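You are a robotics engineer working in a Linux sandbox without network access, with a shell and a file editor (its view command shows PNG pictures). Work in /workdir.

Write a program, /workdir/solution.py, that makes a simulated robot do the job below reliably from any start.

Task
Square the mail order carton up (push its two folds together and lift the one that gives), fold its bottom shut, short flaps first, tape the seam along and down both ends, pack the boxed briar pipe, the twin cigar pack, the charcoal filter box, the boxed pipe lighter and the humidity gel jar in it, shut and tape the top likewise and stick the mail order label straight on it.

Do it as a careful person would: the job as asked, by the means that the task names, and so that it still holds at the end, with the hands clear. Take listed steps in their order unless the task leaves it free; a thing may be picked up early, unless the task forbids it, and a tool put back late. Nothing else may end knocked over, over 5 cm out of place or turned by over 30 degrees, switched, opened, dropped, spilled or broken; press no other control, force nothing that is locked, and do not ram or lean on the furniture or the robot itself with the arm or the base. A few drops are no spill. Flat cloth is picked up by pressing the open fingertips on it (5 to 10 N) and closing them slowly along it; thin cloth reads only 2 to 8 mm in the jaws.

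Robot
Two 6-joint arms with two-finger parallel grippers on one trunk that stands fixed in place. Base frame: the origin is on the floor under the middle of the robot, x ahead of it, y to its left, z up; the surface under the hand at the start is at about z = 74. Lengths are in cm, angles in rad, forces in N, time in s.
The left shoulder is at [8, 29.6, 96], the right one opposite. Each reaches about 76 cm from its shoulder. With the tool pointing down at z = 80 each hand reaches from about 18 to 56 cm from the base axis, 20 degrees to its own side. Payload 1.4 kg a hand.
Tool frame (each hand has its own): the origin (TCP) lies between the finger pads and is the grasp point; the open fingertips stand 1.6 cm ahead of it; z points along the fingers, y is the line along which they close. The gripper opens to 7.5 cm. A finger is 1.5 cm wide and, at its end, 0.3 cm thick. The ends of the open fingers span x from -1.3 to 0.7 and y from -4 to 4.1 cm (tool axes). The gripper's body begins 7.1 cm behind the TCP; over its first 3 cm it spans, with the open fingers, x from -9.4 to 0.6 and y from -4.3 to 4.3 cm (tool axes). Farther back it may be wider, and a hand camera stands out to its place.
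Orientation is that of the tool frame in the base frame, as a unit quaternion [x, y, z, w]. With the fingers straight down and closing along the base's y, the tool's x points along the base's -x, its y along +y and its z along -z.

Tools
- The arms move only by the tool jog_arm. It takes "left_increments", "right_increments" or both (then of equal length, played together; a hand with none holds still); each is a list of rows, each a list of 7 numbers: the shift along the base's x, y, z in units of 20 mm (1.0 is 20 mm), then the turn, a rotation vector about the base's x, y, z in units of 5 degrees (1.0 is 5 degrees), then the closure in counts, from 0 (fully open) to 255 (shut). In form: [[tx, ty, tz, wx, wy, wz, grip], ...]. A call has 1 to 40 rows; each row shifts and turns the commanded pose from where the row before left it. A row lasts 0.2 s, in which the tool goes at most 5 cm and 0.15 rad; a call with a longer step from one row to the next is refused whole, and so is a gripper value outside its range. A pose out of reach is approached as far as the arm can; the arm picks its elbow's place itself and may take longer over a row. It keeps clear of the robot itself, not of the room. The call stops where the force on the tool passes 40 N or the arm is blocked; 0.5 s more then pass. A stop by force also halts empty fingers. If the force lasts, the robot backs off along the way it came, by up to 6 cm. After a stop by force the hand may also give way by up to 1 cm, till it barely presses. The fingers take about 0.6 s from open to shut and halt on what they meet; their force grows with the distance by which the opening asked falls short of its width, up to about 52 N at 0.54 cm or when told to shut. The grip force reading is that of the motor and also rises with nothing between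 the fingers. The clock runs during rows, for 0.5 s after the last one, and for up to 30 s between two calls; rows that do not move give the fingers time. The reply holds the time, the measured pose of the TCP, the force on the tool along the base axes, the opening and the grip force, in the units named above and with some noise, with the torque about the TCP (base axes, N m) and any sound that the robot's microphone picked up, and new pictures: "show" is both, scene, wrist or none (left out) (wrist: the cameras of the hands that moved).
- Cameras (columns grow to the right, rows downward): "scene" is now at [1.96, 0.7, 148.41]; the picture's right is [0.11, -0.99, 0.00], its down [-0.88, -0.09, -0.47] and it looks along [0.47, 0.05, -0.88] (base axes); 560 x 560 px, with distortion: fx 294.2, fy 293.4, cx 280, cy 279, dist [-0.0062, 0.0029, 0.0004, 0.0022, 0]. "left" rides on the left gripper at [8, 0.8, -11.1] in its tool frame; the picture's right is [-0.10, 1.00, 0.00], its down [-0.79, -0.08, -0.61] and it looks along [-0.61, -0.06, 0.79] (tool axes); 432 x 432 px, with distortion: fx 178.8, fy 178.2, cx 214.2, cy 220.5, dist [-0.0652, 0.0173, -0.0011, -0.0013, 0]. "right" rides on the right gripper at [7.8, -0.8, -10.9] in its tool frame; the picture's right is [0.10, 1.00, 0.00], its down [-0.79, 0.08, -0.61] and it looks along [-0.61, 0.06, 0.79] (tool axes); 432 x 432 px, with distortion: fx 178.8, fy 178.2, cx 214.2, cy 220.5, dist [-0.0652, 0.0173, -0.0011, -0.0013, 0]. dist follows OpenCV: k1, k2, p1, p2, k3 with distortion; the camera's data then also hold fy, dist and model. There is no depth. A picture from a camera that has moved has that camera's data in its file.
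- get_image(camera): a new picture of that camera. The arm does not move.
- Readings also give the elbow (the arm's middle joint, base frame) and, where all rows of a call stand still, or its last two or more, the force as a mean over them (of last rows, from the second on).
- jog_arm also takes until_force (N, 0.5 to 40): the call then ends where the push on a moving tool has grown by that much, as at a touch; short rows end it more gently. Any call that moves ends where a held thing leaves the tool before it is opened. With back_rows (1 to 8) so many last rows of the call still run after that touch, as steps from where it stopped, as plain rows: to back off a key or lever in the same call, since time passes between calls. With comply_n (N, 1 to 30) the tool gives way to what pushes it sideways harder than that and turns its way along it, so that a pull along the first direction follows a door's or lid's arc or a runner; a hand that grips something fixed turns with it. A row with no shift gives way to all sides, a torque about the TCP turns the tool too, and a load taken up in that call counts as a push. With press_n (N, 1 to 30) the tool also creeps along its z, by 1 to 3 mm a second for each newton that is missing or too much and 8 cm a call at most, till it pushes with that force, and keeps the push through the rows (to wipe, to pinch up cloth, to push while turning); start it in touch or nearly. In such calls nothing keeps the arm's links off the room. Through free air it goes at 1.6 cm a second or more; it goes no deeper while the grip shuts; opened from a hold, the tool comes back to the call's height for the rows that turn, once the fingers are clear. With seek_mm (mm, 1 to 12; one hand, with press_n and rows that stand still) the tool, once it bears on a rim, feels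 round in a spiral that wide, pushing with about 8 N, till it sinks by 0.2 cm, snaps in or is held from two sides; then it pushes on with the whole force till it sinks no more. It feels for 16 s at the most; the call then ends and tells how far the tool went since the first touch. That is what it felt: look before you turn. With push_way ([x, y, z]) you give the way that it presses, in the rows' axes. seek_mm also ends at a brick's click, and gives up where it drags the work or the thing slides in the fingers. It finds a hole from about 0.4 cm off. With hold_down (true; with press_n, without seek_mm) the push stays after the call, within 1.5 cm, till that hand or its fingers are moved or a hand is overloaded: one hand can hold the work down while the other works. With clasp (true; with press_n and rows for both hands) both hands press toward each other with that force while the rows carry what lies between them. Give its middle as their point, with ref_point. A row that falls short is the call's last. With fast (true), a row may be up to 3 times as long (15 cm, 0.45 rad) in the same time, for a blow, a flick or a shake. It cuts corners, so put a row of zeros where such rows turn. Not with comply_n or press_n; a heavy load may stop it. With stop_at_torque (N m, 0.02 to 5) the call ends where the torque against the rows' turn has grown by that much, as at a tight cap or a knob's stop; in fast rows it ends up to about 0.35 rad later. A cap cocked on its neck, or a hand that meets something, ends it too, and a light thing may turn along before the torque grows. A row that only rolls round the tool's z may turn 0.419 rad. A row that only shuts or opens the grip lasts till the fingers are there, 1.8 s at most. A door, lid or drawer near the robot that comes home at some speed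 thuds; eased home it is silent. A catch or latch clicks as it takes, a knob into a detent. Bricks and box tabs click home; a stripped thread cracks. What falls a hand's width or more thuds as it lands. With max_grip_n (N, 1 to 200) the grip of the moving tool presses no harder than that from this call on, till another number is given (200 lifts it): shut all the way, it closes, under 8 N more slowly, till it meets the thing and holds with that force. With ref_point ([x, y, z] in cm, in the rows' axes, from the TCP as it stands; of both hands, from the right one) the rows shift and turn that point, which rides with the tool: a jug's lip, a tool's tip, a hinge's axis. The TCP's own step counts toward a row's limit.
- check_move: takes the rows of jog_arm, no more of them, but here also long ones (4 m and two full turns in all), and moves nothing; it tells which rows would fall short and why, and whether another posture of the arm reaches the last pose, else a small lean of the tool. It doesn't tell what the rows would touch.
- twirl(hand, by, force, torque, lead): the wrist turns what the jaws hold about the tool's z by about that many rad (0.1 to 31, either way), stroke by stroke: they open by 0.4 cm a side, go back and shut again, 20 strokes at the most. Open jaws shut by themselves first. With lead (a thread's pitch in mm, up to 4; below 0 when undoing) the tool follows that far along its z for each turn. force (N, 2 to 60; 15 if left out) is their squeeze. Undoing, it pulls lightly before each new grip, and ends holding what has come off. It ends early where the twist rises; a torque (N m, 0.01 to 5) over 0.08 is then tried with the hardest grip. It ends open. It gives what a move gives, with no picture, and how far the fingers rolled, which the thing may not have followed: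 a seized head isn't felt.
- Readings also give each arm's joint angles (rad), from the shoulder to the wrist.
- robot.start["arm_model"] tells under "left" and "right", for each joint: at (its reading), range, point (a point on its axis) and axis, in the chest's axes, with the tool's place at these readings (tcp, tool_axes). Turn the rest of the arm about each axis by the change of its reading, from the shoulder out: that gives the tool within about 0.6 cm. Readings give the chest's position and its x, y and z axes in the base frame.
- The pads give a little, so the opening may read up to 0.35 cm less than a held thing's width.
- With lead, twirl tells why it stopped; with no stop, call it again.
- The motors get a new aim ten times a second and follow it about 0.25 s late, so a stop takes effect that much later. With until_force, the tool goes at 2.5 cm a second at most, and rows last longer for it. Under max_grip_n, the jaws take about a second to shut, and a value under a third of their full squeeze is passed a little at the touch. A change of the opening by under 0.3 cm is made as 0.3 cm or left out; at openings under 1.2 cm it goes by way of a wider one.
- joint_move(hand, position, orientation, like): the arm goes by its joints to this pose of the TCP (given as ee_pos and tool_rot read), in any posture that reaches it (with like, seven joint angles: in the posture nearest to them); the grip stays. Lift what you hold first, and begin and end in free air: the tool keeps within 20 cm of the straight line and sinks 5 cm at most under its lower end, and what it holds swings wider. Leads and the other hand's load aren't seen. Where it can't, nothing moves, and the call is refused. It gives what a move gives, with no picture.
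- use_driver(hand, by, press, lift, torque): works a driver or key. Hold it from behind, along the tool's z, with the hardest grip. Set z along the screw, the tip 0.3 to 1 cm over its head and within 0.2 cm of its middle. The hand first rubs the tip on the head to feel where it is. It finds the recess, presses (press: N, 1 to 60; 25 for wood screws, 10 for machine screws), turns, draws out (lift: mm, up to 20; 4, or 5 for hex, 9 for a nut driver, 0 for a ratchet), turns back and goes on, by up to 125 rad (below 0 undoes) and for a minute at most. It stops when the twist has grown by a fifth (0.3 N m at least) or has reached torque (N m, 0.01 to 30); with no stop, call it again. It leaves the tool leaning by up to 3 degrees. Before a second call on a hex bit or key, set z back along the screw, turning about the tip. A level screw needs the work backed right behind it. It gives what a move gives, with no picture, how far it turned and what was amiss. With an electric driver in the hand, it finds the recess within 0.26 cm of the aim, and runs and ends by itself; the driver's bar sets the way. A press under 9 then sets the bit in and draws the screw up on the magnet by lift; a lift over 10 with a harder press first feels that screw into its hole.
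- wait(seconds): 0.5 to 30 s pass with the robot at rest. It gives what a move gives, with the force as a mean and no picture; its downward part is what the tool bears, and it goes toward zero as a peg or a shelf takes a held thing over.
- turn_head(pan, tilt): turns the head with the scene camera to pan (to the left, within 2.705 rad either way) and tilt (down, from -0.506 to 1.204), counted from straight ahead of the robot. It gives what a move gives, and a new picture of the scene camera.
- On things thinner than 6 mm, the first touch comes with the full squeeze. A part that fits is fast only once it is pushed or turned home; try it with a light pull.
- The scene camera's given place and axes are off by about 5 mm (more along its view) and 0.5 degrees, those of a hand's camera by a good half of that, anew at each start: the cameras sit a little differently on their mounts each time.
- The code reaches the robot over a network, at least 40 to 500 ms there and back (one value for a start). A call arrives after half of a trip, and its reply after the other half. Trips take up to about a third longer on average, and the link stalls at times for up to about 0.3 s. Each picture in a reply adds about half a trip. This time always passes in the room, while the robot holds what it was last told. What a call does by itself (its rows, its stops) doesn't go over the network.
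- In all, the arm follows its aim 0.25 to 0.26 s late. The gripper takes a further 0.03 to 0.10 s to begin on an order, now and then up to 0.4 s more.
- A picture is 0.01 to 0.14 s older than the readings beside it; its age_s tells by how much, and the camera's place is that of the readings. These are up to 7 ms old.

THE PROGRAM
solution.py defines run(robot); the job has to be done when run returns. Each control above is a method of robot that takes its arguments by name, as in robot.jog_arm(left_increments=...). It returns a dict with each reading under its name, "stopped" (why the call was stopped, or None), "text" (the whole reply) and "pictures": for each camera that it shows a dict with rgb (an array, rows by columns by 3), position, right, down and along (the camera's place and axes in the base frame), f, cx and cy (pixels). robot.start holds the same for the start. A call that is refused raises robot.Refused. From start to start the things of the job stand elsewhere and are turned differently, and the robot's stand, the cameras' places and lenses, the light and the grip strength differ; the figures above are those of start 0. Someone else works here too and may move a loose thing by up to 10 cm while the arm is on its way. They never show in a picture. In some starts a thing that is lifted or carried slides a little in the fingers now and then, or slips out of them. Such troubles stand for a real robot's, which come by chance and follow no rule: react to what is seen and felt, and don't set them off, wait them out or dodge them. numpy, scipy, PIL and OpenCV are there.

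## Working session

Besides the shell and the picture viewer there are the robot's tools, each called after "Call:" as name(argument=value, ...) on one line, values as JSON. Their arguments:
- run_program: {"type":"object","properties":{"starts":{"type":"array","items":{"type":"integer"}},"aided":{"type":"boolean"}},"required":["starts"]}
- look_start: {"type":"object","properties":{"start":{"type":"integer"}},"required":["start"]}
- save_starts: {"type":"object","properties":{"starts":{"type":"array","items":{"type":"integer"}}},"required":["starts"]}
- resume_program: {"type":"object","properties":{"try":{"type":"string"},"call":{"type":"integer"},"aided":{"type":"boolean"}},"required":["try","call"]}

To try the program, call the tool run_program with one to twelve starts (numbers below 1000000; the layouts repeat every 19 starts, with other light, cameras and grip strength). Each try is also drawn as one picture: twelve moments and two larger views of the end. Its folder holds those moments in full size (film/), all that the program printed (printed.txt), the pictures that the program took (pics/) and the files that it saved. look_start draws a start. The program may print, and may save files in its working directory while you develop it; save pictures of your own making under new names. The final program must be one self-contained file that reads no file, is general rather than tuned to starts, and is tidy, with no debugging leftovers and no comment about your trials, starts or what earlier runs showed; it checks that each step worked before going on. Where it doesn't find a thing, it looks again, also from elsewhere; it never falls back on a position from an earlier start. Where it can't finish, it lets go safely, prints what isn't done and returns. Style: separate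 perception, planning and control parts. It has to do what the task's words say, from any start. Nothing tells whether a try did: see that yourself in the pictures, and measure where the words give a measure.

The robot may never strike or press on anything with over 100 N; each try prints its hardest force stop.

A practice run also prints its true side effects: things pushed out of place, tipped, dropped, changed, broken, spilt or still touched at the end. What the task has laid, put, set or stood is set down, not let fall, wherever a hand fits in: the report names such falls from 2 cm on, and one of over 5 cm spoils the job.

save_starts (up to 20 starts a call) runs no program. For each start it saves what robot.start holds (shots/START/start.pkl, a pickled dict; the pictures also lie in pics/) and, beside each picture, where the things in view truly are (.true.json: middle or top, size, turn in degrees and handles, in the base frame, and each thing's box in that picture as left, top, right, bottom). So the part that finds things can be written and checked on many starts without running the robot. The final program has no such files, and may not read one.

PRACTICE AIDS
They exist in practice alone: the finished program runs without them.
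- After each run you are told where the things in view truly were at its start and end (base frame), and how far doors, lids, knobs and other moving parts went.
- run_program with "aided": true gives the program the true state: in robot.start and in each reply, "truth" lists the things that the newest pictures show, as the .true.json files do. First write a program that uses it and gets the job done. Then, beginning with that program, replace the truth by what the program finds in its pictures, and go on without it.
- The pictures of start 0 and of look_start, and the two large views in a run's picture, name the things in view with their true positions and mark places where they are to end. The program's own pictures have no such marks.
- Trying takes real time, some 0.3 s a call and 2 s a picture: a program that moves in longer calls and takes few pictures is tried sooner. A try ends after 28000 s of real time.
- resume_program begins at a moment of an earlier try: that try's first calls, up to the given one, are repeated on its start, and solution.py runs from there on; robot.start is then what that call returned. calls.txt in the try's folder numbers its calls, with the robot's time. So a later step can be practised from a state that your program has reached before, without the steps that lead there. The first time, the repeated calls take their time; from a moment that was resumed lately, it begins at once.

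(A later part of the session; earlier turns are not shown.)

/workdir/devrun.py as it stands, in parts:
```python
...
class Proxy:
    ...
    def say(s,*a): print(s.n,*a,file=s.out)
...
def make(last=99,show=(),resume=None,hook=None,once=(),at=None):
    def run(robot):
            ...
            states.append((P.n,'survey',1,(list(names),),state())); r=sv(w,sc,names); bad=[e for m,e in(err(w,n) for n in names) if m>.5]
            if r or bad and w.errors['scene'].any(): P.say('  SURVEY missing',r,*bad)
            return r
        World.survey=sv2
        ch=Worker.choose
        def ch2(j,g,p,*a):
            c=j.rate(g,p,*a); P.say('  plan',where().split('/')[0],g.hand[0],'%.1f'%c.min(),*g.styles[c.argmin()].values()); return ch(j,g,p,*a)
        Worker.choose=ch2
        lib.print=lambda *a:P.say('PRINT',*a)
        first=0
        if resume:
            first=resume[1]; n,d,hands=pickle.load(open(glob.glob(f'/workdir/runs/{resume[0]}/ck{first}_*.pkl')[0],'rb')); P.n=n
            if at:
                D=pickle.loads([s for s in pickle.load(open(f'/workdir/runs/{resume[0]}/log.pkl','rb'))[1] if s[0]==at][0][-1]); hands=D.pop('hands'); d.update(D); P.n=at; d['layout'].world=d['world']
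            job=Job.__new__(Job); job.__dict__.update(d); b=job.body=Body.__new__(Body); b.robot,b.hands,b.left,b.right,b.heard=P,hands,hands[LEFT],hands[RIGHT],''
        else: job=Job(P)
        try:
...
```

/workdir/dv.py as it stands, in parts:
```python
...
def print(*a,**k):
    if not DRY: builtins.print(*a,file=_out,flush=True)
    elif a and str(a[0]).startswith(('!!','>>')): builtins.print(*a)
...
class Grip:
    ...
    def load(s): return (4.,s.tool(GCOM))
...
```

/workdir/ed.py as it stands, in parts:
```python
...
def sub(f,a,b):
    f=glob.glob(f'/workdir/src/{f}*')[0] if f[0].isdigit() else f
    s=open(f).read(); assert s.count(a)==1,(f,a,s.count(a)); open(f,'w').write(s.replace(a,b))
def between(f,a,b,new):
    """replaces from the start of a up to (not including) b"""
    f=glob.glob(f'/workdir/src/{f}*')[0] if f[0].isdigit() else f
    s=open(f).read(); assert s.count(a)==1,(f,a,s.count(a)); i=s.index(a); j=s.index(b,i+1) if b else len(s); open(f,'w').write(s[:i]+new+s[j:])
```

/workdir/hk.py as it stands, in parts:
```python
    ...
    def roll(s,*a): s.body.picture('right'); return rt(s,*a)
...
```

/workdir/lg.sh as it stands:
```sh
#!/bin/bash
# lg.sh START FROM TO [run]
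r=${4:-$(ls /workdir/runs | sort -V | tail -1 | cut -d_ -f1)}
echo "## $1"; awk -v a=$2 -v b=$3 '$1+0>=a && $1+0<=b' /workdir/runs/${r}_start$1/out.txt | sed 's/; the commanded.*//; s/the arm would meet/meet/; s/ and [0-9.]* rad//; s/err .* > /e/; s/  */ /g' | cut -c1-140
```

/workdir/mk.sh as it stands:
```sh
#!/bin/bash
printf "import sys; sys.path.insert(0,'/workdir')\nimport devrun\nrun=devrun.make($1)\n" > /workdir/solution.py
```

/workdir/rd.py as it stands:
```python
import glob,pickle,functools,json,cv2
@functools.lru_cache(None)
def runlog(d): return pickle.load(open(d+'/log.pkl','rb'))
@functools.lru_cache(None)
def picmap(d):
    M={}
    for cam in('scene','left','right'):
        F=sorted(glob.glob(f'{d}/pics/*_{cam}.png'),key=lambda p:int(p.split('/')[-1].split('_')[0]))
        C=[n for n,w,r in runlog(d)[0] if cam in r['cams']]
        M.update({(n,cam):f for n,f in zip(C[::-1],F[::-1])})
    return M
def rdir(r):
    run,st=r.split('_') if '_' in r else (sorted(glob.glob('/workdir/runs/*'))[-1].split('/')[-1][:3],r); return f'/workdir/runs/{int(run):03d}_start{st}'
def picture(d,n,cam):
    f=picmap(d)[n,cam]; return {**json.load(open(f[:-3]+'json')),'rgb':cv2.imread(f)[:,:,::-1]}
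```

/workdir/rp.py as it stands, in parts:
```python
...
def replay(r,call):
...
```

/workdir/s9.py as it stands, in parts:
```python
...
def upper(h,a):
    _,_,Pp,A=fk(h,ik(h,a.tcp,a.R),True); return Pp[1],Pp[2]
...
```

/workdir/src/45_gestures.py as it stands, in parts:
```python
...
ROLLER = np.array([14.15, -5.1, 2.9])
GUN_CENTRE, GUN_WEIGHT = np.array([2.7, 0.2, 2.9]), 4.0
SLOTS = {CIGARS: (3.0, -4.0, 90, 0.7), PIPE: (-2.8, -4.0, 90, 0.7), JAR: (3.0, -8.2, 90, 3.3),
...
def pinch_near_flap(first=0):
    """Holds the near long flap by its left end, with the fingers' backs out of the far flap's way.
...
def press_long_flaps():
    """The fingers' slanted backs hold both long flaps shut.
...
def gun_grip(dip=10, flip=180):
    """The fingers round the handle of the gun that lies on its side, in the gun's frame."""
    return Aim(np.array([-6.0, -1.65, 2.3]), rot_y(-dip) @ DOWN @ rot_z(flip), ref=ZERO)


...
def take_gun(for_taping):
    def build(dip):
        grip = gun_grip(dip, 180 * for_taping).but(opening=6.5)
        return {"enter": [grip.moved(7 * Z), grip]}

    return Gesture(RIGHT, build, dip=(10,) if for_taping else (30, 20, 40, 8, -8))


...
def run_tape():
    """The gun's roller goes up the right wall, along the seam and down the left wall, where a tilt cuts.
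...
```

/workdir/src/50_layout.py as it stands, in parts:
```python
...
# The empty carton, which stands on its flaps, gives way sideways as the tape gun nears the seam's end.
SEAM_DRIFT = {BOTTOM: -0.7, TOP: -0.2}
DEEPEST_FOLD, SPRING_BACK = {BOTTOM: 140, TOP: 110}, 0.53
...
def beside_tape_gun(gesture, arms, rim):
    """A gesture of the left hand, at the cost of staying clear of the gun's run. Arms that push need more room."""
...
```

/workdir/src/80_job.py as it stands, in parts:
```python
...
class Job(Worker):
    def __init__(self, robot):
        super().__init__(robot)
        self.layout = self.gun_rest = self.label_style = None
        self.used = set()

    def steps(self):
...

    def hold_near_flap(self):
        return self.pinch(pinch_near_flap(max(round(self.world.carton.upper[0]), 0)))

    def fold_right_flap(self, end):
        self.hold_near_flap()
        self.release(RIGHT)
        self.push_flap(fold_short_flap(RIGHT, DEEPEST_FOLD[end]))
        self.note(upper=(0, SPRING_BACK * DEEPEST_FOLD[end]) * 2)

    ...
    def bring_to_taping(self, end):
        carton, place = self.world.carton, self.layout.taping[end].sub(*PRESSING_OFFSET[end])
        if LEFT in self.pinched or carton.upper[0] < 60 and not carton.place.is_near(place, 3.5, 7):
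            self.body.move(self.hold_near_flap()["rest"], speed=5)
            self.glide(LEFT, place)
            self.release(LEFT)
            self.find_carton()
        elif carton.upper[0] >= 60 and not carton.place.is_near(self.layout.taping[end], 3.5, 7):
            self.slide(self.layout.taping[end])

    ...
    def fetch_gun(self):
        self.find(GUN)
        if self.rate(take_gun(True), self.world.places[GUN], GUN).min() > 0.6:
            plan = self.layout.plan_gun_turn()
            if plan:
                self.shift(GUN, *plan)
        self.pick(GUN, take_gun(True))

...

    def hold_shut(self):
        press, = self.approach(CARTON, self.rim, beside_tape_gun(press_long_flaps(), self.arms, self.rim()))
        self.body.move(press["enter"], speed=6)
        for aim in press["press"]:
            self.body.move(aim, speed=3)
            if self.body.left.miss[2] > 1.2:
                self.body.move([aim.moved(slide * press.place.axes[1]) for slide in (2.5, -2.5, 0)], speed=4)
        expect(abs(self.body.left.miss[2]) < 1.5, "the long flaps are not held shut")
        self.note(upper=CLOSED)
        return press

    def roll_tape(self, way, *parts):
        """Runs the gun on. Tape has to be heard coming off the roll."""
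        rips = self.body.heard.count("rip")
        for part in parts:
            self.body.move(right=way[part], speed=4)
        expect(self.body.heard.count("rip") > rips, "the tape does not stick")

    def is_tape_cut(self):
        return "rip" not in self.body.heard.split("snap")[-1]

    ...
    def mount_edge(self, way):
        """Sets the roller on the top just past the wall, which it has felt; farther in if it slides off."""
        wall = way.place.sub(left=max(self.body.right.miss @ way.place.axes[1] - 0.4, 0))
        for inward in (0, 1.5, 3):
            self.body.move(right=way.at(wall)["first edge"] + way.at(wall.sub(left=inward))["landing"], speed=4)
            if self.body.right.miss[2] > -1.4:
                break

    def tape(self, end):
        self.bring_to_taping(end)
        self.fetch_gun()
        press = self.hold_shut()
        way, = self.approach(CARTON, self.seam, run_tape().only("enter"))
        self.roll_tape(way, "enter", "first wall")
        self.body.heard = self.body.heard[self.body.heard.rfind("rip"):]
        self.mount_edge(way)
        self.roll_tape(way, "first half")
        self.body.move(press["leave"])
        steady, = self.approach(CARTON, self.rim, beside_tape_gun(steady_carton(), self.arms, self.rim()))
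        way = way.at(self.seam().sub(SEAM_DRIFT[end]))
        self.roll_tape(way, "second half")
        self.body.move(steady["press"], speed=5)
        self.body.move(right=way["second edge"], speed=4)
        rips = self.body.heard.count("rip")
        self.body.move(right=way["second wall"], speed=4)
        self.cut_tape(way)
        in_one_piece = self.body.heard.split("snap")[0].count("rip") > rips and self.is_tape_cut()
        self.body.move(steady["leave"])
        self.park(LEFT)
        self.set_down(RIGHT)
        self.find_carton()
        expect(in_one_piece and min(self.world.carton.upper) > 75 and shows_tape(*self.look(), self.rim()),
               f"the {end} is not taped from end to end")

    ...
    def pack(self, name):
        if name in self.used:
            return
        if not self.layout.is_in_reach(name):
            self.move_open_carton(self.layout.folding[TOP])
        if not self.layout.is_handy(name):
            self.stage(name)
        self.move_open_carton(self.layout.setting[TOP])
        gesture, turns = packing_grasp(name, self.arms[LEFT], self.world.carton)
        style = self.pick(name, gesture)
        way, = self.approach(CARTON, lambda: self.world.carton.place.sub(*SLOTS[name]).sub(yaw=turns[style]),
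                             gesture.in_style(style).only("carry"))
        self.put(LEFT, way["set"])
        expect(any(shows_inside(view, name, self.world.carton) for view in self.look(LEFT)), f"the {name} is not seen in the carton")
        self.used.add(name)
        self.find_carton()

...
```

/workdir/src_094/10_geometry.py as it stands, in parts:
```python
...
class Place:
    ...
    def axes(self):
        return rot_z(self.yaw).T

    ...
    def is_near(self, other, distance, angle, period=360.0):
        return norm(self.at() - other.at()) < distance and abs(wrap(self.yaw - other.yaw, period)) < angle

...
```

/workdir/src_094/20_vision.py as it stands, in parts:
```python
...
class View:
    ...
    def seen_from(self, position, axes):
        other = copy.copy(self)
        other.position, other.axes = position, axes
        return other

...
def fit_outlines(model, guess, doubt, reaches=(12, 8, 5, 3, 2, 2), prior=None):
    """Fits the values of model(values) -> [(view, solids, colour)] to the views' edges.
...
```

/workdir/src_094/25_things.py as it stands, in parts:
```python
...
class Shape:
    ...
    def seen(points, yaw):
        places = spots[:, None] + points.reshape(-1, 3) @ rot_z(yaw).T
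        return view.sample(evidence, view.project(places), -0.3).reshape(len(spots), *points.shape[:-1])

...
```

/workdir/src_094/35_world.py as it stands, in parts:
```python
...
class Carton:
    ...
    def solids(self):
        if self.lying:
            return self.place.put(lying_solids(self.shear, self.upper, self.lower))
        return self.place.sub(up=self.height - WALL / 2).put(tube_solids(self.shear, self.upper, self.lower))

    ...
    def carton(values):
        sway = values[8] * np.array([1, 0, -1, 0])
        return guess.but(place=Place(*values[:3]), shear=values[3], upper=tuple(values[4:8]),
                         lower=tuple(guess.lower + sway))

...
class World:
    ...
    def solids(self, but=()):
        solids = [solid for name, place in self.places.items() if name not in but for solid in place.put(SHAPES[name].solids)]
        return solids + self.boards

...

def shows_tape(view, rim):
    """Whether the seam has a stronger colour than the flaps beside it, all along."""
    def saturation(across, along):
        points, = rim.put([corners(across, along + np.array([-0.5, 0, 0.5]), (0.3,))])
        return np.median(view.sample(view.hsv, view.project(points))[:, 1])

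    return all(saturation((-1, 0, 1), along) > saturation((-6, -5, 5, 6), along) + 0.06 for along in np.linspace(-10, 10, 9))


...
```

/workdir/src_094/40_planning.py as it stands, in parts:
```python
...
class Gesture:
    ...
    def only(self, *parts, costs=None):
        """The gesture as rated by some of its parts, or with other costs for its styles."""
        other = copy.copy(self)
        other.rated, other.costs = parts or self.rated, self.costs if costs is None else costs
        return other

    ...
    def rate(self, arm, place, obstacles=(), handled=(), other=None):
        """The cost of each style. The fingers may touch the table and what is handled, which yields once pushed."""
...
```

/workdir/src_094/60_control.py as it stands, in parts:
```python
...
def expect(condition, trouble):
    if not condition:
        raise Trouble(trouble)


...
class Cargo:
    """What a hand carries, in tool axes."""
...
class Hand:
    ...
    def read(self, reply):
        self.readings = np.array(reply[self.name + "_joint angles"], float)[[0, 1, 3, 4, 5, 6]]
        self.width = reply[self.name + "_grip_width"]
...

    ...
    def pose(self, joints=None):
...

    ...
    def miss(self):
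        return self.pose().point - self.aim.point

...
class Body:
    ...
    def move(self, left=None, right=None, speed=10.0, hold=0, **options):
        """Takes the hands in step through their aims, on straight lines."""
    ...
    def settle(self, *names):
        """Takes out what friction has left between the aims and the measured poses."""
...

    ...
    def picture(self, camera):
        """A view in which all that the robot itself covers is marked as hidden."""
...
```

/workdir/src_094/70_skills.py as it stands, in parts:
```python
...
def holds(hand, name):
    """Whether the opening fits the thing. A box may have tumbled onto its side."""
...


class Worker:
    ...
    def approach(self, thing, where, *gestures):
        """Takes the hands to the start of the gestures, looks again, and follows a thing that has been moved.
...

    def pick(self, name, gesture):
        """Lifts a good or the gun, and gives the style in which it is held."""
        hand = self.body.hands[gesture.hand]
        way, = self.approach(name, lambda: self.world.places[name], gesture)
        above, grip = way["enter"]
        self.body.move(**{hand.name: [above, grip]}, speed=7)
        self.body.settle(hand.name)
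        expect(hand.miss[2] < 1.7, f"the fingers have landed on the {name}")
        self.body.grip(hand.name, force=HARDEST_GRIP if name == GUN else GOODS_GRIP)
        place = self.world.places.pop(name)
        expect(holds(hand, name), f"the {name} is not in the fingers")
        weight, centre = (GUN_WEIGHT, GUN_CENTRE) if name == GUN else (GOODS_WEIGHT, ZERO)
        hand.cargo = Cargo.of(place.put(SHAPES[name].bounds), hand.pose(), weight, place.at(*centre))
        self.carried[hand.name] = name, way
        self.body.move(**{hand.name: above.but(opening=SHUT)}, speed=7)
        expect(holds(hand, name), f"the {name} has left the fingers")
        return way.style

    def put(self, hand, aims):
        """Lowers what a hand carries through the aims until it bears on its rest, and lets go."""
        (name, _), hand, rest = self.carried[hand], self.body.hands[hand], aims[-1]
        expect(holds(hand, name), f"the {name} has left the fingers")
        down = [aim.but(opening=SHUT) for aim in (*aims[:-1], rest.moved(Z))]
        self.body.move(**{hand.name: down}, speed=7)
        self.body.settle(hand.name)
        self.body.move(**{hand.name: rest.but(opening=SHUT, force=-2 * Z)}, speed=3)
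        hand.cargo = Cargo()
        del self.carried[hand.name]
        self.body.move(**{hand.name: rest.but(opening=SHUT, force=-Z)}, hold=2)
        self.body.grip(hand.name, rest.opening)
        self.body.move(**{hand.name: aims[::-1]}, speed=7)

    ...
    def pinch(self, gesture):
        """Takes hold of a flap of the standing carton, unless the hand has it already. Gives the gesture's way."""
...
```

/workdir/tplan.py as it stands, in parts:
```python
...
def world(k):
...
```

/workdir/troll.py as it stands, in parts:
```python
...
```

```bash
cd /workdir && export OMP_NUM_THREADS=1 && ls runs | tail -5 && python3 troll.py $(ls runs | grep ^095 | sed 's/start//') | cut -c1-120; python3 tr.py 095; cat solution.py; sed -n 1,156p src/10_geometry.py | grep -n "def \|class "; sed -n 232,264p src/50_layout.py
```

```text
094_start248
094_start249
094_start250
094_start251
095_start241
095_241 361 fetch_gun275/pick158 [ 0.19  0.01 -0.04] 0.68 [0.03 0.02 0.04] [-0.1  -0.96 14.7 ]
095_241 363 tape331 [ 0.19  0.06 -0.13] 0.68 [0.03 0.02 0.04] [-0.1  -0.9  14.68]
095_241 375 tape333 [ 0.33  0.13 -0.69] 0.72 [0.03 0.02 0.05] [-0.13 -0.93 14.71]
095_241 379 tape336 [ 0.33  0.15 -0.62] 0.72 [0.03 0.02 0.05] [-0.12 -0.89 14.7 ]
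095_241 384 tape340 [ 0.35  0.13 -0.6 ] 0.64 [0.03 0.02 0.06] [-0.1  -0.92 14.69]
095_241 413 fetch_gun275/pick158 [ 0.08  0.05 -0.07] 0.76 [0.03 0.02 0.04] [-0.11 -0.93 14.66]
095_241 415 tape331 [ 0.13  0.07 -0.08] 0.64 [0.03 0.02 0.05] [-0.07 -0.93 14.69]
095_241 426 tape333 [ 0.1   0.07 -0.1 ] 0.84 [0.02 0.02 0.04] [-0.13 -0.95 14.71]
095_241 430 tape336 [ 0.15  0.13 -0.14] 0.8 [0.03 0.02 0.04] [-0.09 -0.93 14.68]
095_241 435 tape340 [ 0.12  0.13 -0.11] 0.72 [0.03 0.02 0.04] [-0.12 -0.93 14.7 ]
095_241 |376 1.3/4 0.9/3rSr 1.0/3r 1.1/3rr 1.0/2rrr 1.7/1r 1.5/2SrSr 0.4/-1
      |427 -0.0/-0 0.4/1rSr 0.4/1r 0.6/1rr 0.5/0rrr 0.6/-2rr 0.4/-2rSr -0.1/-3
import sys; sys.path.insert(0,'/workdir')
import devrun
run=devrun.make(last=12,resume=('094_start241',12),show=(),hook=__import__('hk').hook)
32:def sind(angle):
36:def cosd(angle):
40:def wrap(angle, period=360.0):
44:def norm(vector):
48:def unit(vector):
52:def heading(vector):
56:def turn(axis, radians):
64:def rot_x(angle):
68:def rot_y(angle):
72:def rot_z(angle):
76:def from_rotvec(vector):
81:def to_rotvec(matrix):
85:def frame(z, x):
92:def corners(xs, ys, zs):
96:def cylinder(x, y, radius, heights):
102:class Place:
109:    def __iter__(self):
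113:    def axes(self):
116:    def at(self, ahead=0.0, left=0.0, up=0.0):
119:    def sub(self, ahead=0.0, left=0.0, yaw=0.0, up=0.0):
123:    def toward(self, other, part):
127:    def is_near(self, other, distance, angle, period=360.0):
130:    def local(self, points):
133:    def put(self, solids):
138:def gaps(points, boxes):
148:def filled(boxes, step=2.0):
150:    def fill(box):
        spots = spots_around(np.arange(34, 52, 2), np.arange(-30, 13, 2), yaws)
        costs = footing(self.world, spots, [BLOCK], obstacles) + [near(carton.place)(spot) for spot in spots]
        demands = [(gesture, rim + offset) for gesture in gestures]
        demands += [(mover.only(costs=mover.rate(self.arms[mover.hand], carton.rim)), rim) for mover in movers]
        spot, cost = choose_place(spots, costs, demands, self.arms, obstacles)
        staying = sum(gesture.rate(self.arms[gesture.hand], carton.rim.sub(*offset), obstacles).min() for gesture in gestures)
        return spot if cost + 0.4 < staying else None

    def hold_for_gliding(self, place, upright=False):
        """A hold on the far flap by which the carton can be drawn to a place."""
        hold, rim = hold_far_flap(), replace(place, z=self.world.carton.rim.z)
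        costs = hold.only("rest").rate(self.arms[RIGHT], rim, self.world.obstacles())
        return hold.only("enter", costs=costs + [3 * upright * (style["last_dip"] < 86) for style in hold.styles])

    def plan_squaring(self, end):
        """The first short flap gets past the held flap only if that stands upright. Each hold shears the walls a little more."""
        shear = self.world.carton.shear
        gestures = (self.hold_for_gliding(self.folding[end], upright=True),
                    fold_short_flap(LEFT, DEEPEST_FOLD[end], 90 if shear > 80 else shear - 8))
        return self.better_place(range(-20, 31, 5), gestures, (0, 0, 0, 0), [hold_far_flap().only("rest")])

    def plan_labelling(self, peeling):
        """`peeling` are the costs of the ways to hold the label."""
        return self.better_place(range(30, 106, 5), [lay_label(peeling)], LABEL_SPOT, [drag(hand, False) for hand in SIDE])

    def plan_gun_turn(self):
        """Turns the gun so that the hand can take it as it has to for taping."""
        gun = self.world.places[GUN]
        spots = spots_around(gun.x + np.arange(-12, 7, 2), gun.y + np.arange(-10, 9, 2), gun.yaw + np.arange(0, 91, 6))
        away = np.array([norm(spot.at() - gun.at()) / 60 + (spot.yaw - gun.yaw) / 300 for spot in spots])
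        return self.plan_shift(GUN, take_gun(False), spots, away + self.hindrance(GUN, spots), take_gun(True))
```

```bash
cd /workdir && ./lg.sh 241 353 420 094 | cut -c1-170; ls runs/094_start241/*.pkl runs/094_start242/*.pkl runs/094_start244/*.pkl runs/094_start249/*.pkl | sed 's/runs.094_start//' | tr '\n' ' '
```

```text
## 241
353 SEE 1 (45.2,-16.6,46.0) s91 [32 86 41 86] e(-0.1,0.1,0.0)0.2
353 ===== 12 tape the top
354 plan fetch_gun275 r 0.0 10
357 CONFIRM tape gun 1 (45.8,-44.5,37.3) tap(-0.1,-0.1,0.3)
358 fetch_gun275/pick155 R(-0.3,-0.3,0.0) 
359 fetch_gun275/pick156 R(-0.1,-0.1,-0.1) 
360 fetch_gun275/pick158 R(-0.1,-0.1,-0.1)w2.17 
361 fetch_gun275/pick164 R(-0.3,0.1,-0.3) 
361 plan hold_shut283 l 0.1 28 10
363 SEE 1 (45.1,-16.6,45.9) s92 [33 86 41 86] e(-0.2,0.0,0.0)0.2
364 hold_shut284 L(-0.1,-0.1,0.6) 
365 hold_shut286 L(1.9,-0.4,1.6) nt42 
366 hold_shut288 L(0.8,-0.5,0.4) nt52 ft52 
367 hold_shut286 L(0.2,0.5,-1.7) nt82 ft79 
368 hold_shut286 L(0.2,-0.2,-0.6) nt90 ft85 
369 hold_shut286 L(-0.3,-0.6,-0.3) 
369 plan tape332 r 0.2 0.35
372 SEE 1 (42.9,-17.4,45.3) s91 [90 90 89 90] e(-0.2,0.1,0.0)0.2
373 roll_tape297 R(-0.2,0.1,0.1) 
374 roll_tape297 R(-0.3,0.1,-0.2) 
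374 PRINT Trouble: the tape does not stick.
375 attempt36/let_go232 L(0.3,-0.7,1.3) R(0.5,-0.4,0.1) nt84 ft82 
376 attempt36/back_off243 L(0.1,-0.9,0.9) nt62 ft57 
377 attempt36/go100 L(-0.0,0.1,0.3) nt53 ft47 
378 set_down318/go100 R(5.0,1.8,7.7) nt42 ft39 
380 set_down318/put173 R(-0.0,-0.2,0.3) 
381 set_down318/put174 R(0.2,-0.2,0.2) 
382 set_down318/put175 R(0.5,-0.1,0.5) 
383 set_down318/put178 
384 set_down318/put179 R(-0.5,0.2,-0.6)w6.54 
385 set_down318/put180 R(-0.2,-0.1,-0.3) 
387 SEE 1 (40.5,-14.0,46.5) s91 [41 86 38 86] e(-0.1,0.1,0.0)0.2
387 plan hold_near_224 l 19.7 -70
387 PRINT Trouble: the left hand cannot get at the carton.
388 attempt36/let_go232 L(-0.1,0.1,-0.0) R(-0.2,0.1,0.0) 
389 SEE 1 (40.5,-14.0,46.5) s91 [41 86 38 86] e(-0.1,0.1,0.0)0.2
389 plan hold_near_224 l 19.4 -70
389 PRINT Trouble: the left hand cannot get at the carton.
390 attempt36/let_go232 L(-0.1,0.1,-0.0) 
391 SEE 1 (40.5,-14.0,46.5) s91 [41 86 38 86] e(-0.1,0.1,0.0)0.2
391 plan hold_near_224 l 19.3 -70
391 PRINT Trouble: the left hand cannot get at the carton.
392 attempt36/let_go232 L(-0.2,0.1,0.0) R(-0.2,0.1,-0.0) 
393 SEE 1 (40.5,-14.0,46.5) s91 [41 86 38 86] e(-0.1,0.1,0.0)0.2
393 plan hold_near_224 l 19.4 -70
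393 PRINT Trouble: the left hand cannot get at the carton.
394 attempt36/let_go232 
394 END TROUBLE the left hand cannot get at the carton
395 
241/ck0_0.pkl 241/ck10_276.pkl 241/ck11_295.pkl 241/ck12_353.pkl 241/ck1_19.pkl 241/ck2_35.pkl 241/ck3_62.pkl 241/ck4_134.pkl 241/ck5_180.pkl 241/ck6_200.pkl 241/ck7_219.pkl 241/ck8_238.pkl 241/ck9_257.pkl 241/log.pkl 242/ck0_0.pkl 242/ck10_335.pkl 242/ck11_354.pkl 242/ck12_415.pkl 242/ck13_460.pkl 242/ck14_485.pkl 242/ck1_19.pkl 242/ck2_35.pkl 242/ck3_62.pkl 242/ck4_133.pkl 242/ck5_238.pkl 242/ck6_258.pkl 242/ck7_278.pkl 242/ck8_297.pkl 242/ck9_316.pkl 242/log.pkl 244/ck0_0.pkl 244/ck10_404.pkl 244/ck11_423.pkl 244/ck12_482.pkl 244/ck13_526.pkl 244/ck14_551.pkl 244/ck1_19.pkl 244/ck2_133.pkl 244/ck3_160.pkl 244/ck4_231.pkl 244/ck5_277.pkl 244/ck6_299.pkl 244/ck7_318.pkl 244/ck8_337.pkl 244/ck9_356.pkl 244/log.pkl 249/ck0_0.pkl 249/ck10_394.pkl 249/ck11_413.pkl 249/ck12_475.pkl 249/ck13_519.pkl 249/ck14_544.pkl 249/ck1_19.pkl 249/ck2_84.pkl 249/ck3_111.pkl 249/ck4_192.pkl 249/ck5_297.pkl 249/ck6_317.pkl 249/ck7_336.pkl 249/ck8_355.pkl 249/ck9_375.pkl 249/log.pkl 
```

```bash
cd /workdir && export OMP_NUM_THREADS=1 && sed -n 1,135p src/40_planning.py; cat > t.py <<'E'
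from rp import *
job,views,a,T=replay('094_241',389)
n,d,hands=pickle.load(open('/workdir/runs/094_start241/ck12_353.pkl','rb')); L=d['layout']
print(job.world.carton, L.taping[TOP])
g=pinch_near_flap(41)
for p in g.rated: print(p,job.rate(g.only(p),job.rim()).round(1))
print(job.rate(run_tape(),job.rim()).round(2), job.rate(beside_tape_gun(press_long_flaps(), job.arms, job.rim()),job.rim()).min())
E
python3 t.py
```

```text
# ======================================================================================
# Planning: routes, styles and places
# ======================================================================================

DOABLE, HOPELESS = 2.0, 12.0


def shortfall(value, wanted):
    """0 where there is as much as wanted, 1 where there is none, and growing fast below that."""
    return np.maximum(1 - value / wanted, 0) ** 2


def ball_gaps(centres, other):
    """Distance of points from the nearest of the balls, which are given as centres and radii."""
    sizes = np.ceil(2 * other[1]) / 2
    return np.min([cKDTree(other[0][sizes == size]).query(centres, distance_upper_bound=size + 12)[0] - size
                   for size in np.unique(sizes)], 0).clip(max=12)


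def plan_route(arm, start, goal, opening, cargo, obstacles, other):
    """Postures that lead from start to goal clear of everything, or None."""
    def room(joints):
        centres, radii = arm.balls(joints, opening, cargo)
        return (np.min([gaps(centres, obstacles), centres[..., 2] - TABLE_Z, ball_gaps(centres, other) - 2], 0) - radii).min(-1)

    ends = np.array([start, goal])
    end_room = room(ends)

    def free(joints):
        away = np.abs(joints[:, None] - ends).max(-1)
        return room(joints) > np.minimum((end_room + 3 * away).min(-1) - 0.4, 1.8)

    def passable(first, second):
        return free(np.linspace(first, second, int(np.abs(second - first).max() / 0.04) + 2)).all()

    if passable(start, goal):
        return [goal]
    chance = np.random.default_rng(0)
    seeds = start + np.clip(chance.uniform(-0.4, 1.4, (260, 1)), 0, 1) * (goal - start)
    seeds += chance.normal(0, (0.3, 0.3, 0.3, 0.5, 0.4, 0.5), (260, 6)) * chance.uniform(0.1, 1.3, (260, 1))
    seeds[:, 1] -= chance.uniform(0, 0.4, 260)
    tcps, axes, _, _ = arm.chain(ends)
    escapes = [arm.reach(Aim(tcp + up * Z - back * tool[:, 2], tool, ref=ZERO))
               for tcp, tool in zip(tcps, axes) for up, back in ((4, 0), (9, 0), (0, 5), (6, 6), (14, 4))]
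    nodes = np.clip(np.vstack([escapes, seeds]), arm.low + 0.03, arm.high - 0.03)
    nodes = np.vstack([ends, nodes[free(nodes)][:90]])
    lengths = cdist(nodes, nodes, "minkowski", p=2, w=(6, 6, 4, 1, 1, 0.7)) ** 1.15
    for _ in range(300):
        distances, before = dijkstra(lengths, indices=1, return_predecessors=True)
        if np.isinf(distances[0]):
            break
        path = [0]
        while path[-1] != 1:
            path.append(before[path[-1]])
        blocked = [(i, j) for i, j in zip(path, path[1:]) if not passable(nodes[i], nodes[j])]
        if not blocked:
            return list(nodes[path[1:]])
        for i, j in blocked:
            lengths[i, j] = lengths[j, i] = 0
    return None


class Way(dict):
    """A gesture's aims by part, in one style and at one place."""

    def __init__(self, parts, style, place):
        super().__init__({part: [aim.put(place) for aim in aims] for part, aims in parts.items()})
        self.parts, self.style, self.place = parts, style, place

    def at(self, place):
        return Way(self.parts, self.style, place)

    def gliding(self, part, place):
        """The last aim of a part, as it rides with the thing to another place."""
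        return [self.parts[part][-1].put(self.place.toward(place, share)) for share in np.linspace(0, 1, 5)]


class Gesture:
    """What one hand does to a thing, told in the thing's frame, in each of several styles.

    build(**style) gives the gesture's parts as {name: [aims]}. Of the values that a
    choice may take, the earlier ones are preferred.
    """

    def __init__(self, hand, build, cargo=(), **choices):
        self.hand, self.name, self.cargo = hand, build.__qualname__, cargo
        self.styles = [dict(zip(choices, values)) for values in itertools.product(*choices.values())]
        self.costs = np.array([0.03 * sum(ranks) for ranks in itertools.product(*(range(len(c)) for c in choices.values()))])
        self.ways = [build(**style) for style in self.styles]
        self.rated = list(self.ways[0])

    def only(self, *parts, costs=None):
        """The gesture as rated by some of its parts, or with other costs for its styles."""
        other = copy.copy(self)
        other.rated, other.costs = parts or self.rated, self.costs if costs is None else costs
        return other

    def in_style(self, style):
        return self.only(costs=np.where(np.arange(len(self.ways)) == style, 0, np.inf))

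    def table(self, name, styles):
        return np.array([[getattr(aim, name) for part in self.rated for aim in self.ways[k][part]] for k in styles])

    def postures(self, arm, places, styles):
        """Joint angles and the cost of reaching them, by place and style."""
        turns = rot_z(np.array([place.yaw for place in places]))[:, None, None]
        origins = np.array([(place.x, place.y, place.z) for place in places])[:, None, None]
        tcps = (turns @ self.table("tcp", styles)[..., None])[..., 0] + origins
        joints, margins = arm.posture(tcps, turns @ self.table("axes", styles))
        slack = 0.43 * (joints[..., 2] - 0.24) ** 2
        return joints, shortfall(np.minimum(margins, slack).min(-1) + 0.05, 0.22)

    def rate(self, arm, place, obstacles=(), handled=(), other=None):
        """The cost of each style. The fingers may touch the table and what is handled, which yields once pushed."""
        styles = np.flatnonzero(np.isfinite(self.costs))
        joints, reach = (values[0] for values in self.postures(arm, [place], styles))
        best = np.argsort(reach + self.costs[styles])[:120]
        styles, joints, costs = styles[best], joints[best], np.full(len(self.ways), np.inf)
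        opening, forces = self.table("opening", styles[:1]).max(), self.table("force", styles) @ rot_z(place.yaw).T
        centres, radii = arm.balls(joints, opening, self.cargo)
        points, = place.put([self.table("point", styles)])
        near = np.minimum(gaps(centres, handled), centres[..., 2] - TABLE_Z) - radii
        near[norm(centres - points[:, :, None]) < 3.5 + opening / 4] = 9
        near[np.cumsum(norm(forces), 1) > 0] = 9
        costs[styles] = (self.costs[styles] + reach[best] + shortfall(near.min((1, 2)) + 0.6, 1.6)
                         + shortfall((gaps(centres, obstacles) - radii).min((1, 2)), 2.0))
        told = arm.balls(joints + arm.strain(joints, points, forces), opening, self.cargo)[0] if forces.any() else centres
        costs[styles] += shortfall((gaps(told, TRUNK[:1]) - radii).min((1, 2)) + 0.3, 1.0)
        if other is not None:
            costs[styles] += shortfall((ball_gaps(centres, other) - radii).min((1, 2)) + 0.5, 3.0)
        return costs

    def swept(self, arm, place, style):
        """Centres and radii of the balls of all rated postures."""
        centres, radii = arm.balls(self.postures(arm, [place], [style])[0][0, 0], SHUT, self.cargo)
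Carton(place=Place(x=np.float64(40.47422726431624), y=np.float64(-13.990594214741664), yaw=np.float64(46.51190120644042), z=74.0), lying=False, shear=np.float64(91.20731532826538), upper=(np.float64(41.36867082891264), np.float64(86.0), np.float64(38.51170322439784), np.float64(86.0)), lower=(np.float64(83.87930907259667), np.float64(90.0), np.float64(96.12069092740333), np.float64(90.0))) Place(x=np.int64(44), y=np.int64(-16), yaw=46, z=74.0)
enter [21.9 24.1 18.7]
half [12.3 14.6 10. ]
fold [12.  17.5  7.2]
rest [5.9 7.  4.3]
leave [19.6 21.7 16.4]
[3.47 3.29 3.64] 0.0
```

```bash
cd /workdir && export OMP_NUM_THREADS=1 && cat ed.py && cat > e.py <<'E'
from ed import *
sub('35','''def shows_tape(view, rim):''','''def roll_level(view, tcp, axes, grip):
    """Where along its axle a hand's camera sees the roll of the gun that the hand holds by `grip`; NaN if it is not seen."""
    change = grip.axes @ axes.T
    view = view.seen_from(grip.tcp + change @ (view.position - tcp), change @ view.axes)
    fit = fit_outlines(lambda shift: [(view, [SHAPES[GUN].solids[0] + shift], "gun")], ZERO, (1, 1, 1), (24, 16, 10, 6, 4, 3, 2))
    return fit.values[2] if fit.support > 0.45 else np.nan


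def shows_tape(view, rim):''')
between('70','''    def pick(self, name, gesture):''','''    def put(self, hand, aims):''','''    def take_hold(self, name, gesture):
        """Grips a good or the gun."""
        hand = self.body.hands[gesture.hand]
        way, = self.approach(name, lambda: self.world.places[name], gesture)
        self.body.move(**{hand.name: way["enter"]}, speed=7)
        self.body.settle(hand.name)
        expect(hand.miss[2] < 1.7, f"the fingers have landed on the {name}")
        self.body.grip(hand.name, force=HARDEST_GRIP if name == GUN else GOODS_GRIP)
        place = self.world.places.pop(name)
        expect(holds(hand, name), f"the {name} is not in the fingers")
        weight, centre = (GUN_WEIGHT, GUN_CENTRE) if name == GUN else (GOODS_WEIGHT, ZERO)
        hand.cargo = Cargo.of(place.put(SHAPES[name].bounds), hand.pose(), weight, place.at(*centre))
        self.carried[hand.name] = name, way

    def lift(self, hand):
        """Lifts what a hand has gripped, and gives the style in which it is held."""
        name, way = self.carried[hand]
        self.body.move(**{hand: way["enter"][0].but(opening=SHUT)}, speed=7)
        expect(holds(self.body.hands[hand], name), f"the {name} has left the fingers")
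        return way.style

''')
sub('70','''        self.pick(name, gesture)
''','''        self.take_hold(name, gesture)
        self.lift(gesture.hand)
''')
sub('80','''        style = self.pick(name, gesture)
''','''        self.take_hold(name, gesture)
        style = self.lift(LEFT)
''')
between('80','''        self.pick(GUN, take_gun(True))''','''    def hold_shut(self):''','''        self.take_hold(GUN, take_gun(True))
        self.roll_levels = [self.see_roll()]
        self.lift(RIGHT)

    def see_roll(self):
        return roll_level(self.body.picture(RIGHT), *self.body.right.read_pose, gun_grip())

    def seam(self):
        """The rim's frame, shifted by as much as the gun's head lies beside its usual place in the hand."""
        grip, head = gun_grip(), self.body.right.cargo.boxes[-1].mean(0)
        sag = SAG_LEVER * np.nan_to_num(self.roll_levels[0] - self.roll_levels[-1])
        return self.rim().sub((grip.tcp + grip.axes @ head - ROLLER)[2] - sag)

''')
sub('80','''        self.used = set()
''','''        self.used, self.roll_levels = set(), []
''')
sub('45','''GUN_CENTRE, GUN_WEIGHT =''','''# Where the heavy gun sags in the fingers, its roller goes so many times as far as its roll.
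SAG_LEVER = 1.8
GUN_CENTRE, GUN_WEIGHT =''')
sub('80','''    def is_tape_cut(self):''','''    def start_tape(self):
        """Sticks the tape's end on the right wall and rolls up to the edge. Gives the gun's way."""
        way, = self.approach(CARTON, self.seam, run_tape().only("enter"))
        self.roll_levels.append(self.see_roll())
        way = way.at(self.seam())
        try:
            self.roll_tape(way, "enter", "first wall")
        except Trouble:
            self.body.move(right=way["enter"][0], speed=4)
            raise
        self.body.heard = self.body.heard[self.body.heard.rfind("rip"):]
        return way

    def is_tape_cut(self):''')
between('80','''        way, = self.approach(CARTON, self.seam, run_tape().only("enter"))
        self.roll_tape(way, "enter", "first wall")''','''        self.mount_edge(way)''','''        way = self.start_tape()
''')
sub('50','SEAM_DRIFT = {BOTTOM: -0.7, TOP: -0.2}','SEAM_DRIFT = {BOTTOM: -1.0, TOP: -0.4}')
between('80','''    def hold_near_flap(self):''','''    def fold_right_flap''','''    def near_flap_pinch(self):
        return pinch_near_flap(max(round(self.world.carton.upper[0]), 0))

    def hold_near_flap(self):
        return self.pinch(self.near_flap_pinch())

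''')
sub('80','''        if LEFT in self.pinched or carton.upper[0] < 60 and not carton.place.is_near(place, 3.5, 7):
''','''        astray = carton.upper[0] < 60 and not carton.place.is_near(place, 3.5, 7)
        if LEFT in self.pinched or astray and self.rate(self.near_flap_pinch(), self.rim()).min() < HOPELESS:
''')
E
python3 e.py && grep -n "pick(" src/*.py *.py | head; python3 - <<'E'
import re
s=open('/workdir/devrun.py').read()
if 'ROLL' not in s:
    s=s.replace("        lib.print=lambda","        sr=Job.see_roll\n        def sr2(j): x=sr(j); P.say('  ROLL %.2f'%x); return x\n        Job.see_roll=sr2\n        lib.print=lambda")
    open('/workdir/devrun.py','w').write(s)
E
python3 -c "import lib"; ./mk.sh "last=12,resume=('094_start241',12),show=()"
```

```text
import glob
def sub(f,a,b):
    f=glob.glob(f'/workdir/src/{f}*')[0] if f[0].isdigit() else f
    s=open(f).read(); assert s.count(a)==1,(f,a,s.count(a)); open(f,'w').write(s.replace(a,b))
def between(f,a,b,new):
    """replaces from the start of a up to (not including) b"""
    f=glob.glob(f'/workdir/src/{f}*')[0] if f[0].isdigit() else f
    s=open(f).read(); assert s.count(a)==1,(f,a,s.count(a)); i=s.index(a); j=s.index(b,i+1) if b else len(s); open(f,'w').write(s[:i]+new+s[j:])
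e.py:11:between('70','''    def pick(self, name, gesture):''','''    def put(self, hand, aims):''','''    def take_hold(self, name, gesture):
e.py:33:sub('70','''        self.pick(name, gesture)
e.py:37:sub('80','''        style = self.pick(name, gesture)
e.py:41:between('80','''        self.pick(GUN, take_gun(True))''','''    def hold_shut(self):''','''        self.take_hold(GUN, take_gun(True))
solution_087.py:2182:    def pick(self, name, gesture):
solution_087.py:2223:        self.pick(name, gesture)
solution_087.py:2550:        self.pick(GUN, take_gun(True))
solution_087.py:2653:        style = self.pick(name, gesture)
```

Call:
resume_program(try="094_start241", call=353, aided=true)

```text
start 241: the program ran to its end; ended at 1106 s after 95 calls; force stops 0; side effects: none; picture: runs/096_start241/film.png
truly, at the start (base frame, cm): mail order carton middle [42.6, 4.1, 74.2], turned -101.0 degrees; boxed briar pipe middle [51.7, 35.2, 75.9], turned -85.0 degrees; mail order carton inside top [38.3, 5.0, 82.8], turned -101.0 degrees; twin cigar pack middle [43.8, 31.0, 75.3], turned -93.0 degrees; charcoal filter box middle [35.2, 28.3, 75.7], turned -115.0 degrees; boxed pipe lighter middle [30.2, 41.8, 75.4], turned 45.0 degrees; humidity gel jar middle [25.6, 32.8, 75.9], turned -81.0 degrees; mail order label middle [68.4, -28.1, 81.5], turned -104.0 degrees; mail order carton back bottom flap middle [30.1, -10.7, 75.2], turned to 0.0 degrees (shut 90.0, open 0.0); mail order carton front bottom flap middle [33.4, 6.0, 74.2], turned to 0.0 degrees (shut 90.0, open 0.0); mail order carton left bottom flap middle [34.6, 9.8, 74.9], turned to 0.0 degrees (shut 90.0, open 0.0); mail order carton back wall middle [39.3, -12.5, 75.2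], turned to 178.0 degrees (shut 90.0, open 0.0); mail order carton left wall middle [43.4, 8.0, 74.9], turned to 2.0 degrees (shut 90.0, open 0.0); mail order carton back top flap middle [48.4, -14.4, 75.2], turned to 0.0 degrees (shut 90.0, open 0.0); mail order carton front top flap middle [51.8, 2.2, 74.2], turned to 0.0 degrees (shut 90.0, open 0.0); mail order carton left top flap middle [52.3, 6.2, 74.9], turned to 0.0 degrees (shut 90.0, open 0.0)
truly, at the end (base frame, cm): mail order label middle [68.4, -28.1, 81.5], turned -104.0 degrees; mail order carton back top flap middle [40.1, -20.5, 84.3], turned to 90.2 degrees (shut 90.0, open 0.0); red tape gun middle [46.7, -43.5, 76.9], turned 37.0 degrees; mail order carton back wall middle [37.1, -23.6, 79.2], turned to 91.4 degrees (shut 90.0, open 0.0)
truly, parts that move: mail order carton back bottom flap turns from 90 (shut) to 0 (open) degrees: 0 at the start, 0 to 0 on the way, 0 at the end; mail order carton front bottom flap turns from 90 (shut) to 0 (open) degrees: 0 at the start, 0 to 90 on the way, 90 at the end; mail order carton left bottom flap turns from 90 (shut) to 0 (open) degrees: 0 at the start, 0 to 0 on the way, 0 at the end; mail order carton back wall turns from 90 (shut) to 0 (open) degrees: 178 at the start, 91.3 to 178 on the way, 91.4 at the end; mail order carton left wall turns from 90 (shut) to 0 (open) degrees: 2 at the start, 2 to 88.7 on the way, 88.6 at the end; mail order carton back top flap turns from 90 (shut) to 0 (open) degrees: 0 at the start, 0 to 90.3 on the way, 90.2 at the end; mail order carton front top flap turns from 90 (shut) to 0 (open) degrees: 0 at the start, 0 to 90.1 on the way, 90.1 at the end; mail order carton left top flap turns from 90 (shut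) to 0 (open) degrees: 0 at the start, 0 to 90 on the way, 89.9 at the end
```

```bash
cd /workdir && export OMP_NUM_THREADS=1 && python3 tr.py 096; grep "PRINT\|END\|ROLL" runs/096_start*/out.txt; ./mk.sh "last=13,resume=('094_start240',13),show=()"
```

```text
096_241 |375 0.5/1? 0.6/1?rSr 0.8/2?r 0.8/2?rr 0.5/1?rrr 0.9/-0?r 0.7/-0?SrSr -0.3/-2?
      |423 0.5/0? 0.6/1?rSr 0.5/0?r 0.5/1?rr 0.6/1?rrr 0.9/-1?r 0.5/-1?rSr -0.2/-3?
361   ROLL -0.32
374   ROLL -0.36
400 PRINT Trouble: the top is not taped from end to end.
410   ROLL 0.07
422   ROLL -0.04
448 END ok
```

Call:
resume_program(try="094_start240", call=450, aided=true)

```text
start 240: the program ran to its end; ended at 1065 s after 25 calls; force stops 0; side effects: none; picture: runs/097_start240/film.png
truly, at the start (base frame, cm): boxed briar pipe middle [57.9, 16.9, 75.9], turned 105.0 degrees; mail order carton inside top [29.6, -8.0, 82.8], turned -100.0 degrees; twin cigar pack middle [44.7, 14.8, 75.3], turned -104.0 degrees; charcoal filter box middle [33.4, 10.9, 75.7], turned 151.0 degrees; boxed pipe lighter middle [59.3, 3.3, 75.4], turned -159.0 degrees; humidity gel jar middle [29.4, 21.6, 75.9], turned -65.0 degrees; mail order label middle [44.4, -47.6, 81.5], turned -100.0 degrees; mail order carton left wall middle [34.7, -4.8, 74.9], turned to 2.0 degrees (shut 90.0, open 0.0); mail order carton front bottom flap middle [24.7, -7.1, 74.2], turned to 0.0 degrees (shut 90.0, open 0.0); mail order carton back wall middle [31.0, -25.5, 75.2], turned to 178.0 degrees (shut 90.0, open 0.0); mail order carton left bottom flap middle [25.8, -3.2, 74.9], turned to 0.0 degrees (shut 90.0, open 0.0); mail order carton back bottom flap middle [21.8, -23.9, 75.2], turned to 0.0 degrees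 (shut 90.0, open 0.0); mail order carton front top flap middle [43.2, -10.4, 74.2], turned to 0.0 degrees (shut 90.0, open 0.0); mail order carton left top flap middle [43.5, -6.3, 74.9], turned to 0.0 degrees (shut 90.0, open 0.0); mail order carton back top flap middle [40.3, -27.1, 75.2], turned to 0.0 degrees (shut 90.0, open 0.0); label feeder middle [47.0, -48.1, 77.7], turned -100.0 degrees
truly, at the end (base frame, cm): boxed briar pipe middle [39.1, -23.5, 76.6], turned 129.0 degrees; mail order carton inside top [39.4, -18.9, 74.8], turned -51.0 degrees; twin cigar pack middle [44.1, -20.2, 76.0], turned 128.0 degrees; charcoal filter box middle [42.7, -18.5, 79.0], turned 129.0 degrees; boxed pipe lighter middle [38.1, -22.3, 79.8], turned 129.0 degrees; humidity gel jar middle [47.0, -23.8, 79.3], turned -51.0 degrees; mail order label middle [42.3, -16.5, 84.6], turned -141.0 degrees; red tape gun middle [27.3, -59.3, 76.9], turned -2.0 degrees; mail order carton back top flap middle [36.3, -22.0, 84.3], turned to 90.2 degrees (shut 90.0, open 0.0); label feeder middle [47.0, -48.1, 77.7], turned -100.0 degrees; mail order carton back wall middle [33.0, -24.8, 79.2], turned to 91.6 degrees (shut 90.0, open 0.0)
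truly, parts that move: mail order carton left wall turns from 90 (shut) to 0 (open) degrees: 2 at the start, 2 to 109.8 on the way, 88.4 at the end; mail order carton front bottom flap turns from 90 (shut) to 0 (open) degrees: 0 at the start, -0.4 to 90.3 on the way, 90 at the end; mail order carton back wall turns from 90 (shut) to 0 (open) degrees: 178 at the start, 70.2 to 178 on the way, 91.6 at the end; mail order carton left bottom flap turns from 90 (shut) to 0 (open) degrees: 0 at the start, 0 to 138.1 on the way, 89.7 at the end; mail order carton back bottom flap turns from 90 (shut) to 0 (open) degrees: 0 at the start, -4.1 to 90.1 on the way, 90 at the end; mail order carton front top flap turns from 90 (shut) to 0 (open) degrees: 0 at the start, -2.7 to 90.2 on the way, 90.2 at the end; mail order carton left top flap turns from 90 (shut) to 0 (open) degrees: 0 at the start, -1.4 to 116.6 on the way, 89.9 at the end; mail order carton back top flap turns from 90 (shut) to 0 (open) degrees: 0 at the start, -2.9 to 90.3 on the way, 90.2 at the end
```

```bash
cd /workdir && ./lg.sh 241 374 392 096 | cut -c1-150;  ./lg.sh 241 422 440 096 | cut -c1-150; ./lg.sh 240 450 480 097 | cut -c1-150
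```

```text
## 241
374 ROLL -0.36
375 roll_tape307 R(-0.3,0.1,0.1) 
376 roll_tape307 R(-0.2,0.2,-0.1) rsnap, rip 
377 mount_edge347 R(0.9,-0.7,0.7) ft90 rip 
378 roll_tape307 R(0.4,-0.1,0.7) rrip 
379 tape358 L(-0.0,-0.0,-0.3) 
379 plan tape359 l 0.1 20 0 34 6
381 SEE 1 (42.8,-17.1,45.7) s91 [90 90 89 90] e(-0.2,0.1,0.0)0.3
382 roll_tape307 R(-0.1,0.4,0.3) rrrip 
383 tape362 L(-0.1,0.2,-0.3) 
384 tape363 R(-0.6,1.4,0.1) rip 
385 tape365 R(-0.7,0.6,-0.4) snap, rsnap, rip 
386 cut_tape329 R(0.6,1.4,1.9) 
387 cut_tape329 R(0.4,2.7,2.2) snap 
388 cut_tape332 R(-0.3,0.2,-0.1) 
389 tape368 L(-0.2,-0.1,-0.3) 
## 241
422 ROLL -0.04
423 roll_tape307 R(-0.5,0.1,0.0) 
424 roll_tape307 R(-0.3,0.2,-0.2) rsnap, rip 
425 mount_edge347 R(-0.5,0.2,-0.0) rip 
426 roll_tape307 R(-0.5,0.1,0.1) rrip 
427 tape358 L(-0.0,-0.1,-0.4) 
427 plan tape359 l 0.1 20 0 34 6
429 SEE 1 (42.8,-17.1,45.7) s91 [90 90 89 90] e(-0.2,0.1,0.0)0.3
430 roll_tape307 R(-0.5,0.7,-0.1) rrrip 
431 tape362 L(-0.2,0.2,-0.3) 
432 tape363 R(-0.4,0.9,0.1) rip 
433 tape365 R(-0.5,0.2,-0.3) rsnap, rip 
434 cut_tape329 R(0.6,0.9,1.4) snap 
435 cut_tape332 R(-0.3,0.1,-0.1) 
436 tape368 L(-0.2,-0.1,-0.3) 
440 set_down341/put176 R(-0.3,-0.2,-0.0) 
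## 240
450 ===== 13 stick the label on
451 plan peel_label424 r 1.4 0 45 0
452 peel_label424/go100 R(0.3,0.1,-0.2)w5.28 lb90 nb90 fb90 lt90 nt90 ft90 
454 CONFIRM label feeder 1 (44.3,-47.7,-9.5) lab(-0.1,-0.1,0.5)
455 peel_label426 R(-0.0,-0.1,-0.2) W88 rt90 
456 peel_label427 
457 peel_label429 R(0.8,-0.4,1.0)w0.04 
458 peel_label430 R(0.1,-0.1,-0.3) 
461 plan stick_labe440 r 0.0 0 45 0
463 SEE 1 (40.7,-21.0,38.3) s91 [90 90 89 90] e(-0.1,0.1,0.0)0.2
464 stick_labe441 R(0.2,-0.0,-0.1) 
465 stick_labe442 R(0.2,0.1,-0.3) 
466 stick_labe444 R(0.6,-0.3,0.3) 
467 stick_labe444 R(0.7,-0.6,0.5) 
468 stick_labe444 R(0.2,-0.0,-0.1)w1.45 
469 stick_labe444 R(0.2,-0.1,-0.4) 
470 stick_labe444 
471 stick_labe445 R(-1.0,1.3,-0.6)w7.44 
472 stick_labe446 R(-0.0,0.1,-0.4) 
474 SEE 1 (39.5,-19.1,39.2) s91 [90 90 89 90] e(-0.1,0.1,0.0)0.2
475 END ok
```

```bash
cd /workdir && ./mk.sh "last=13,resume=('094_start245',13),show=()"; ls runs/094_start245/ck13*
```

```text
runs/094_start245/ck13_575.pkl
```

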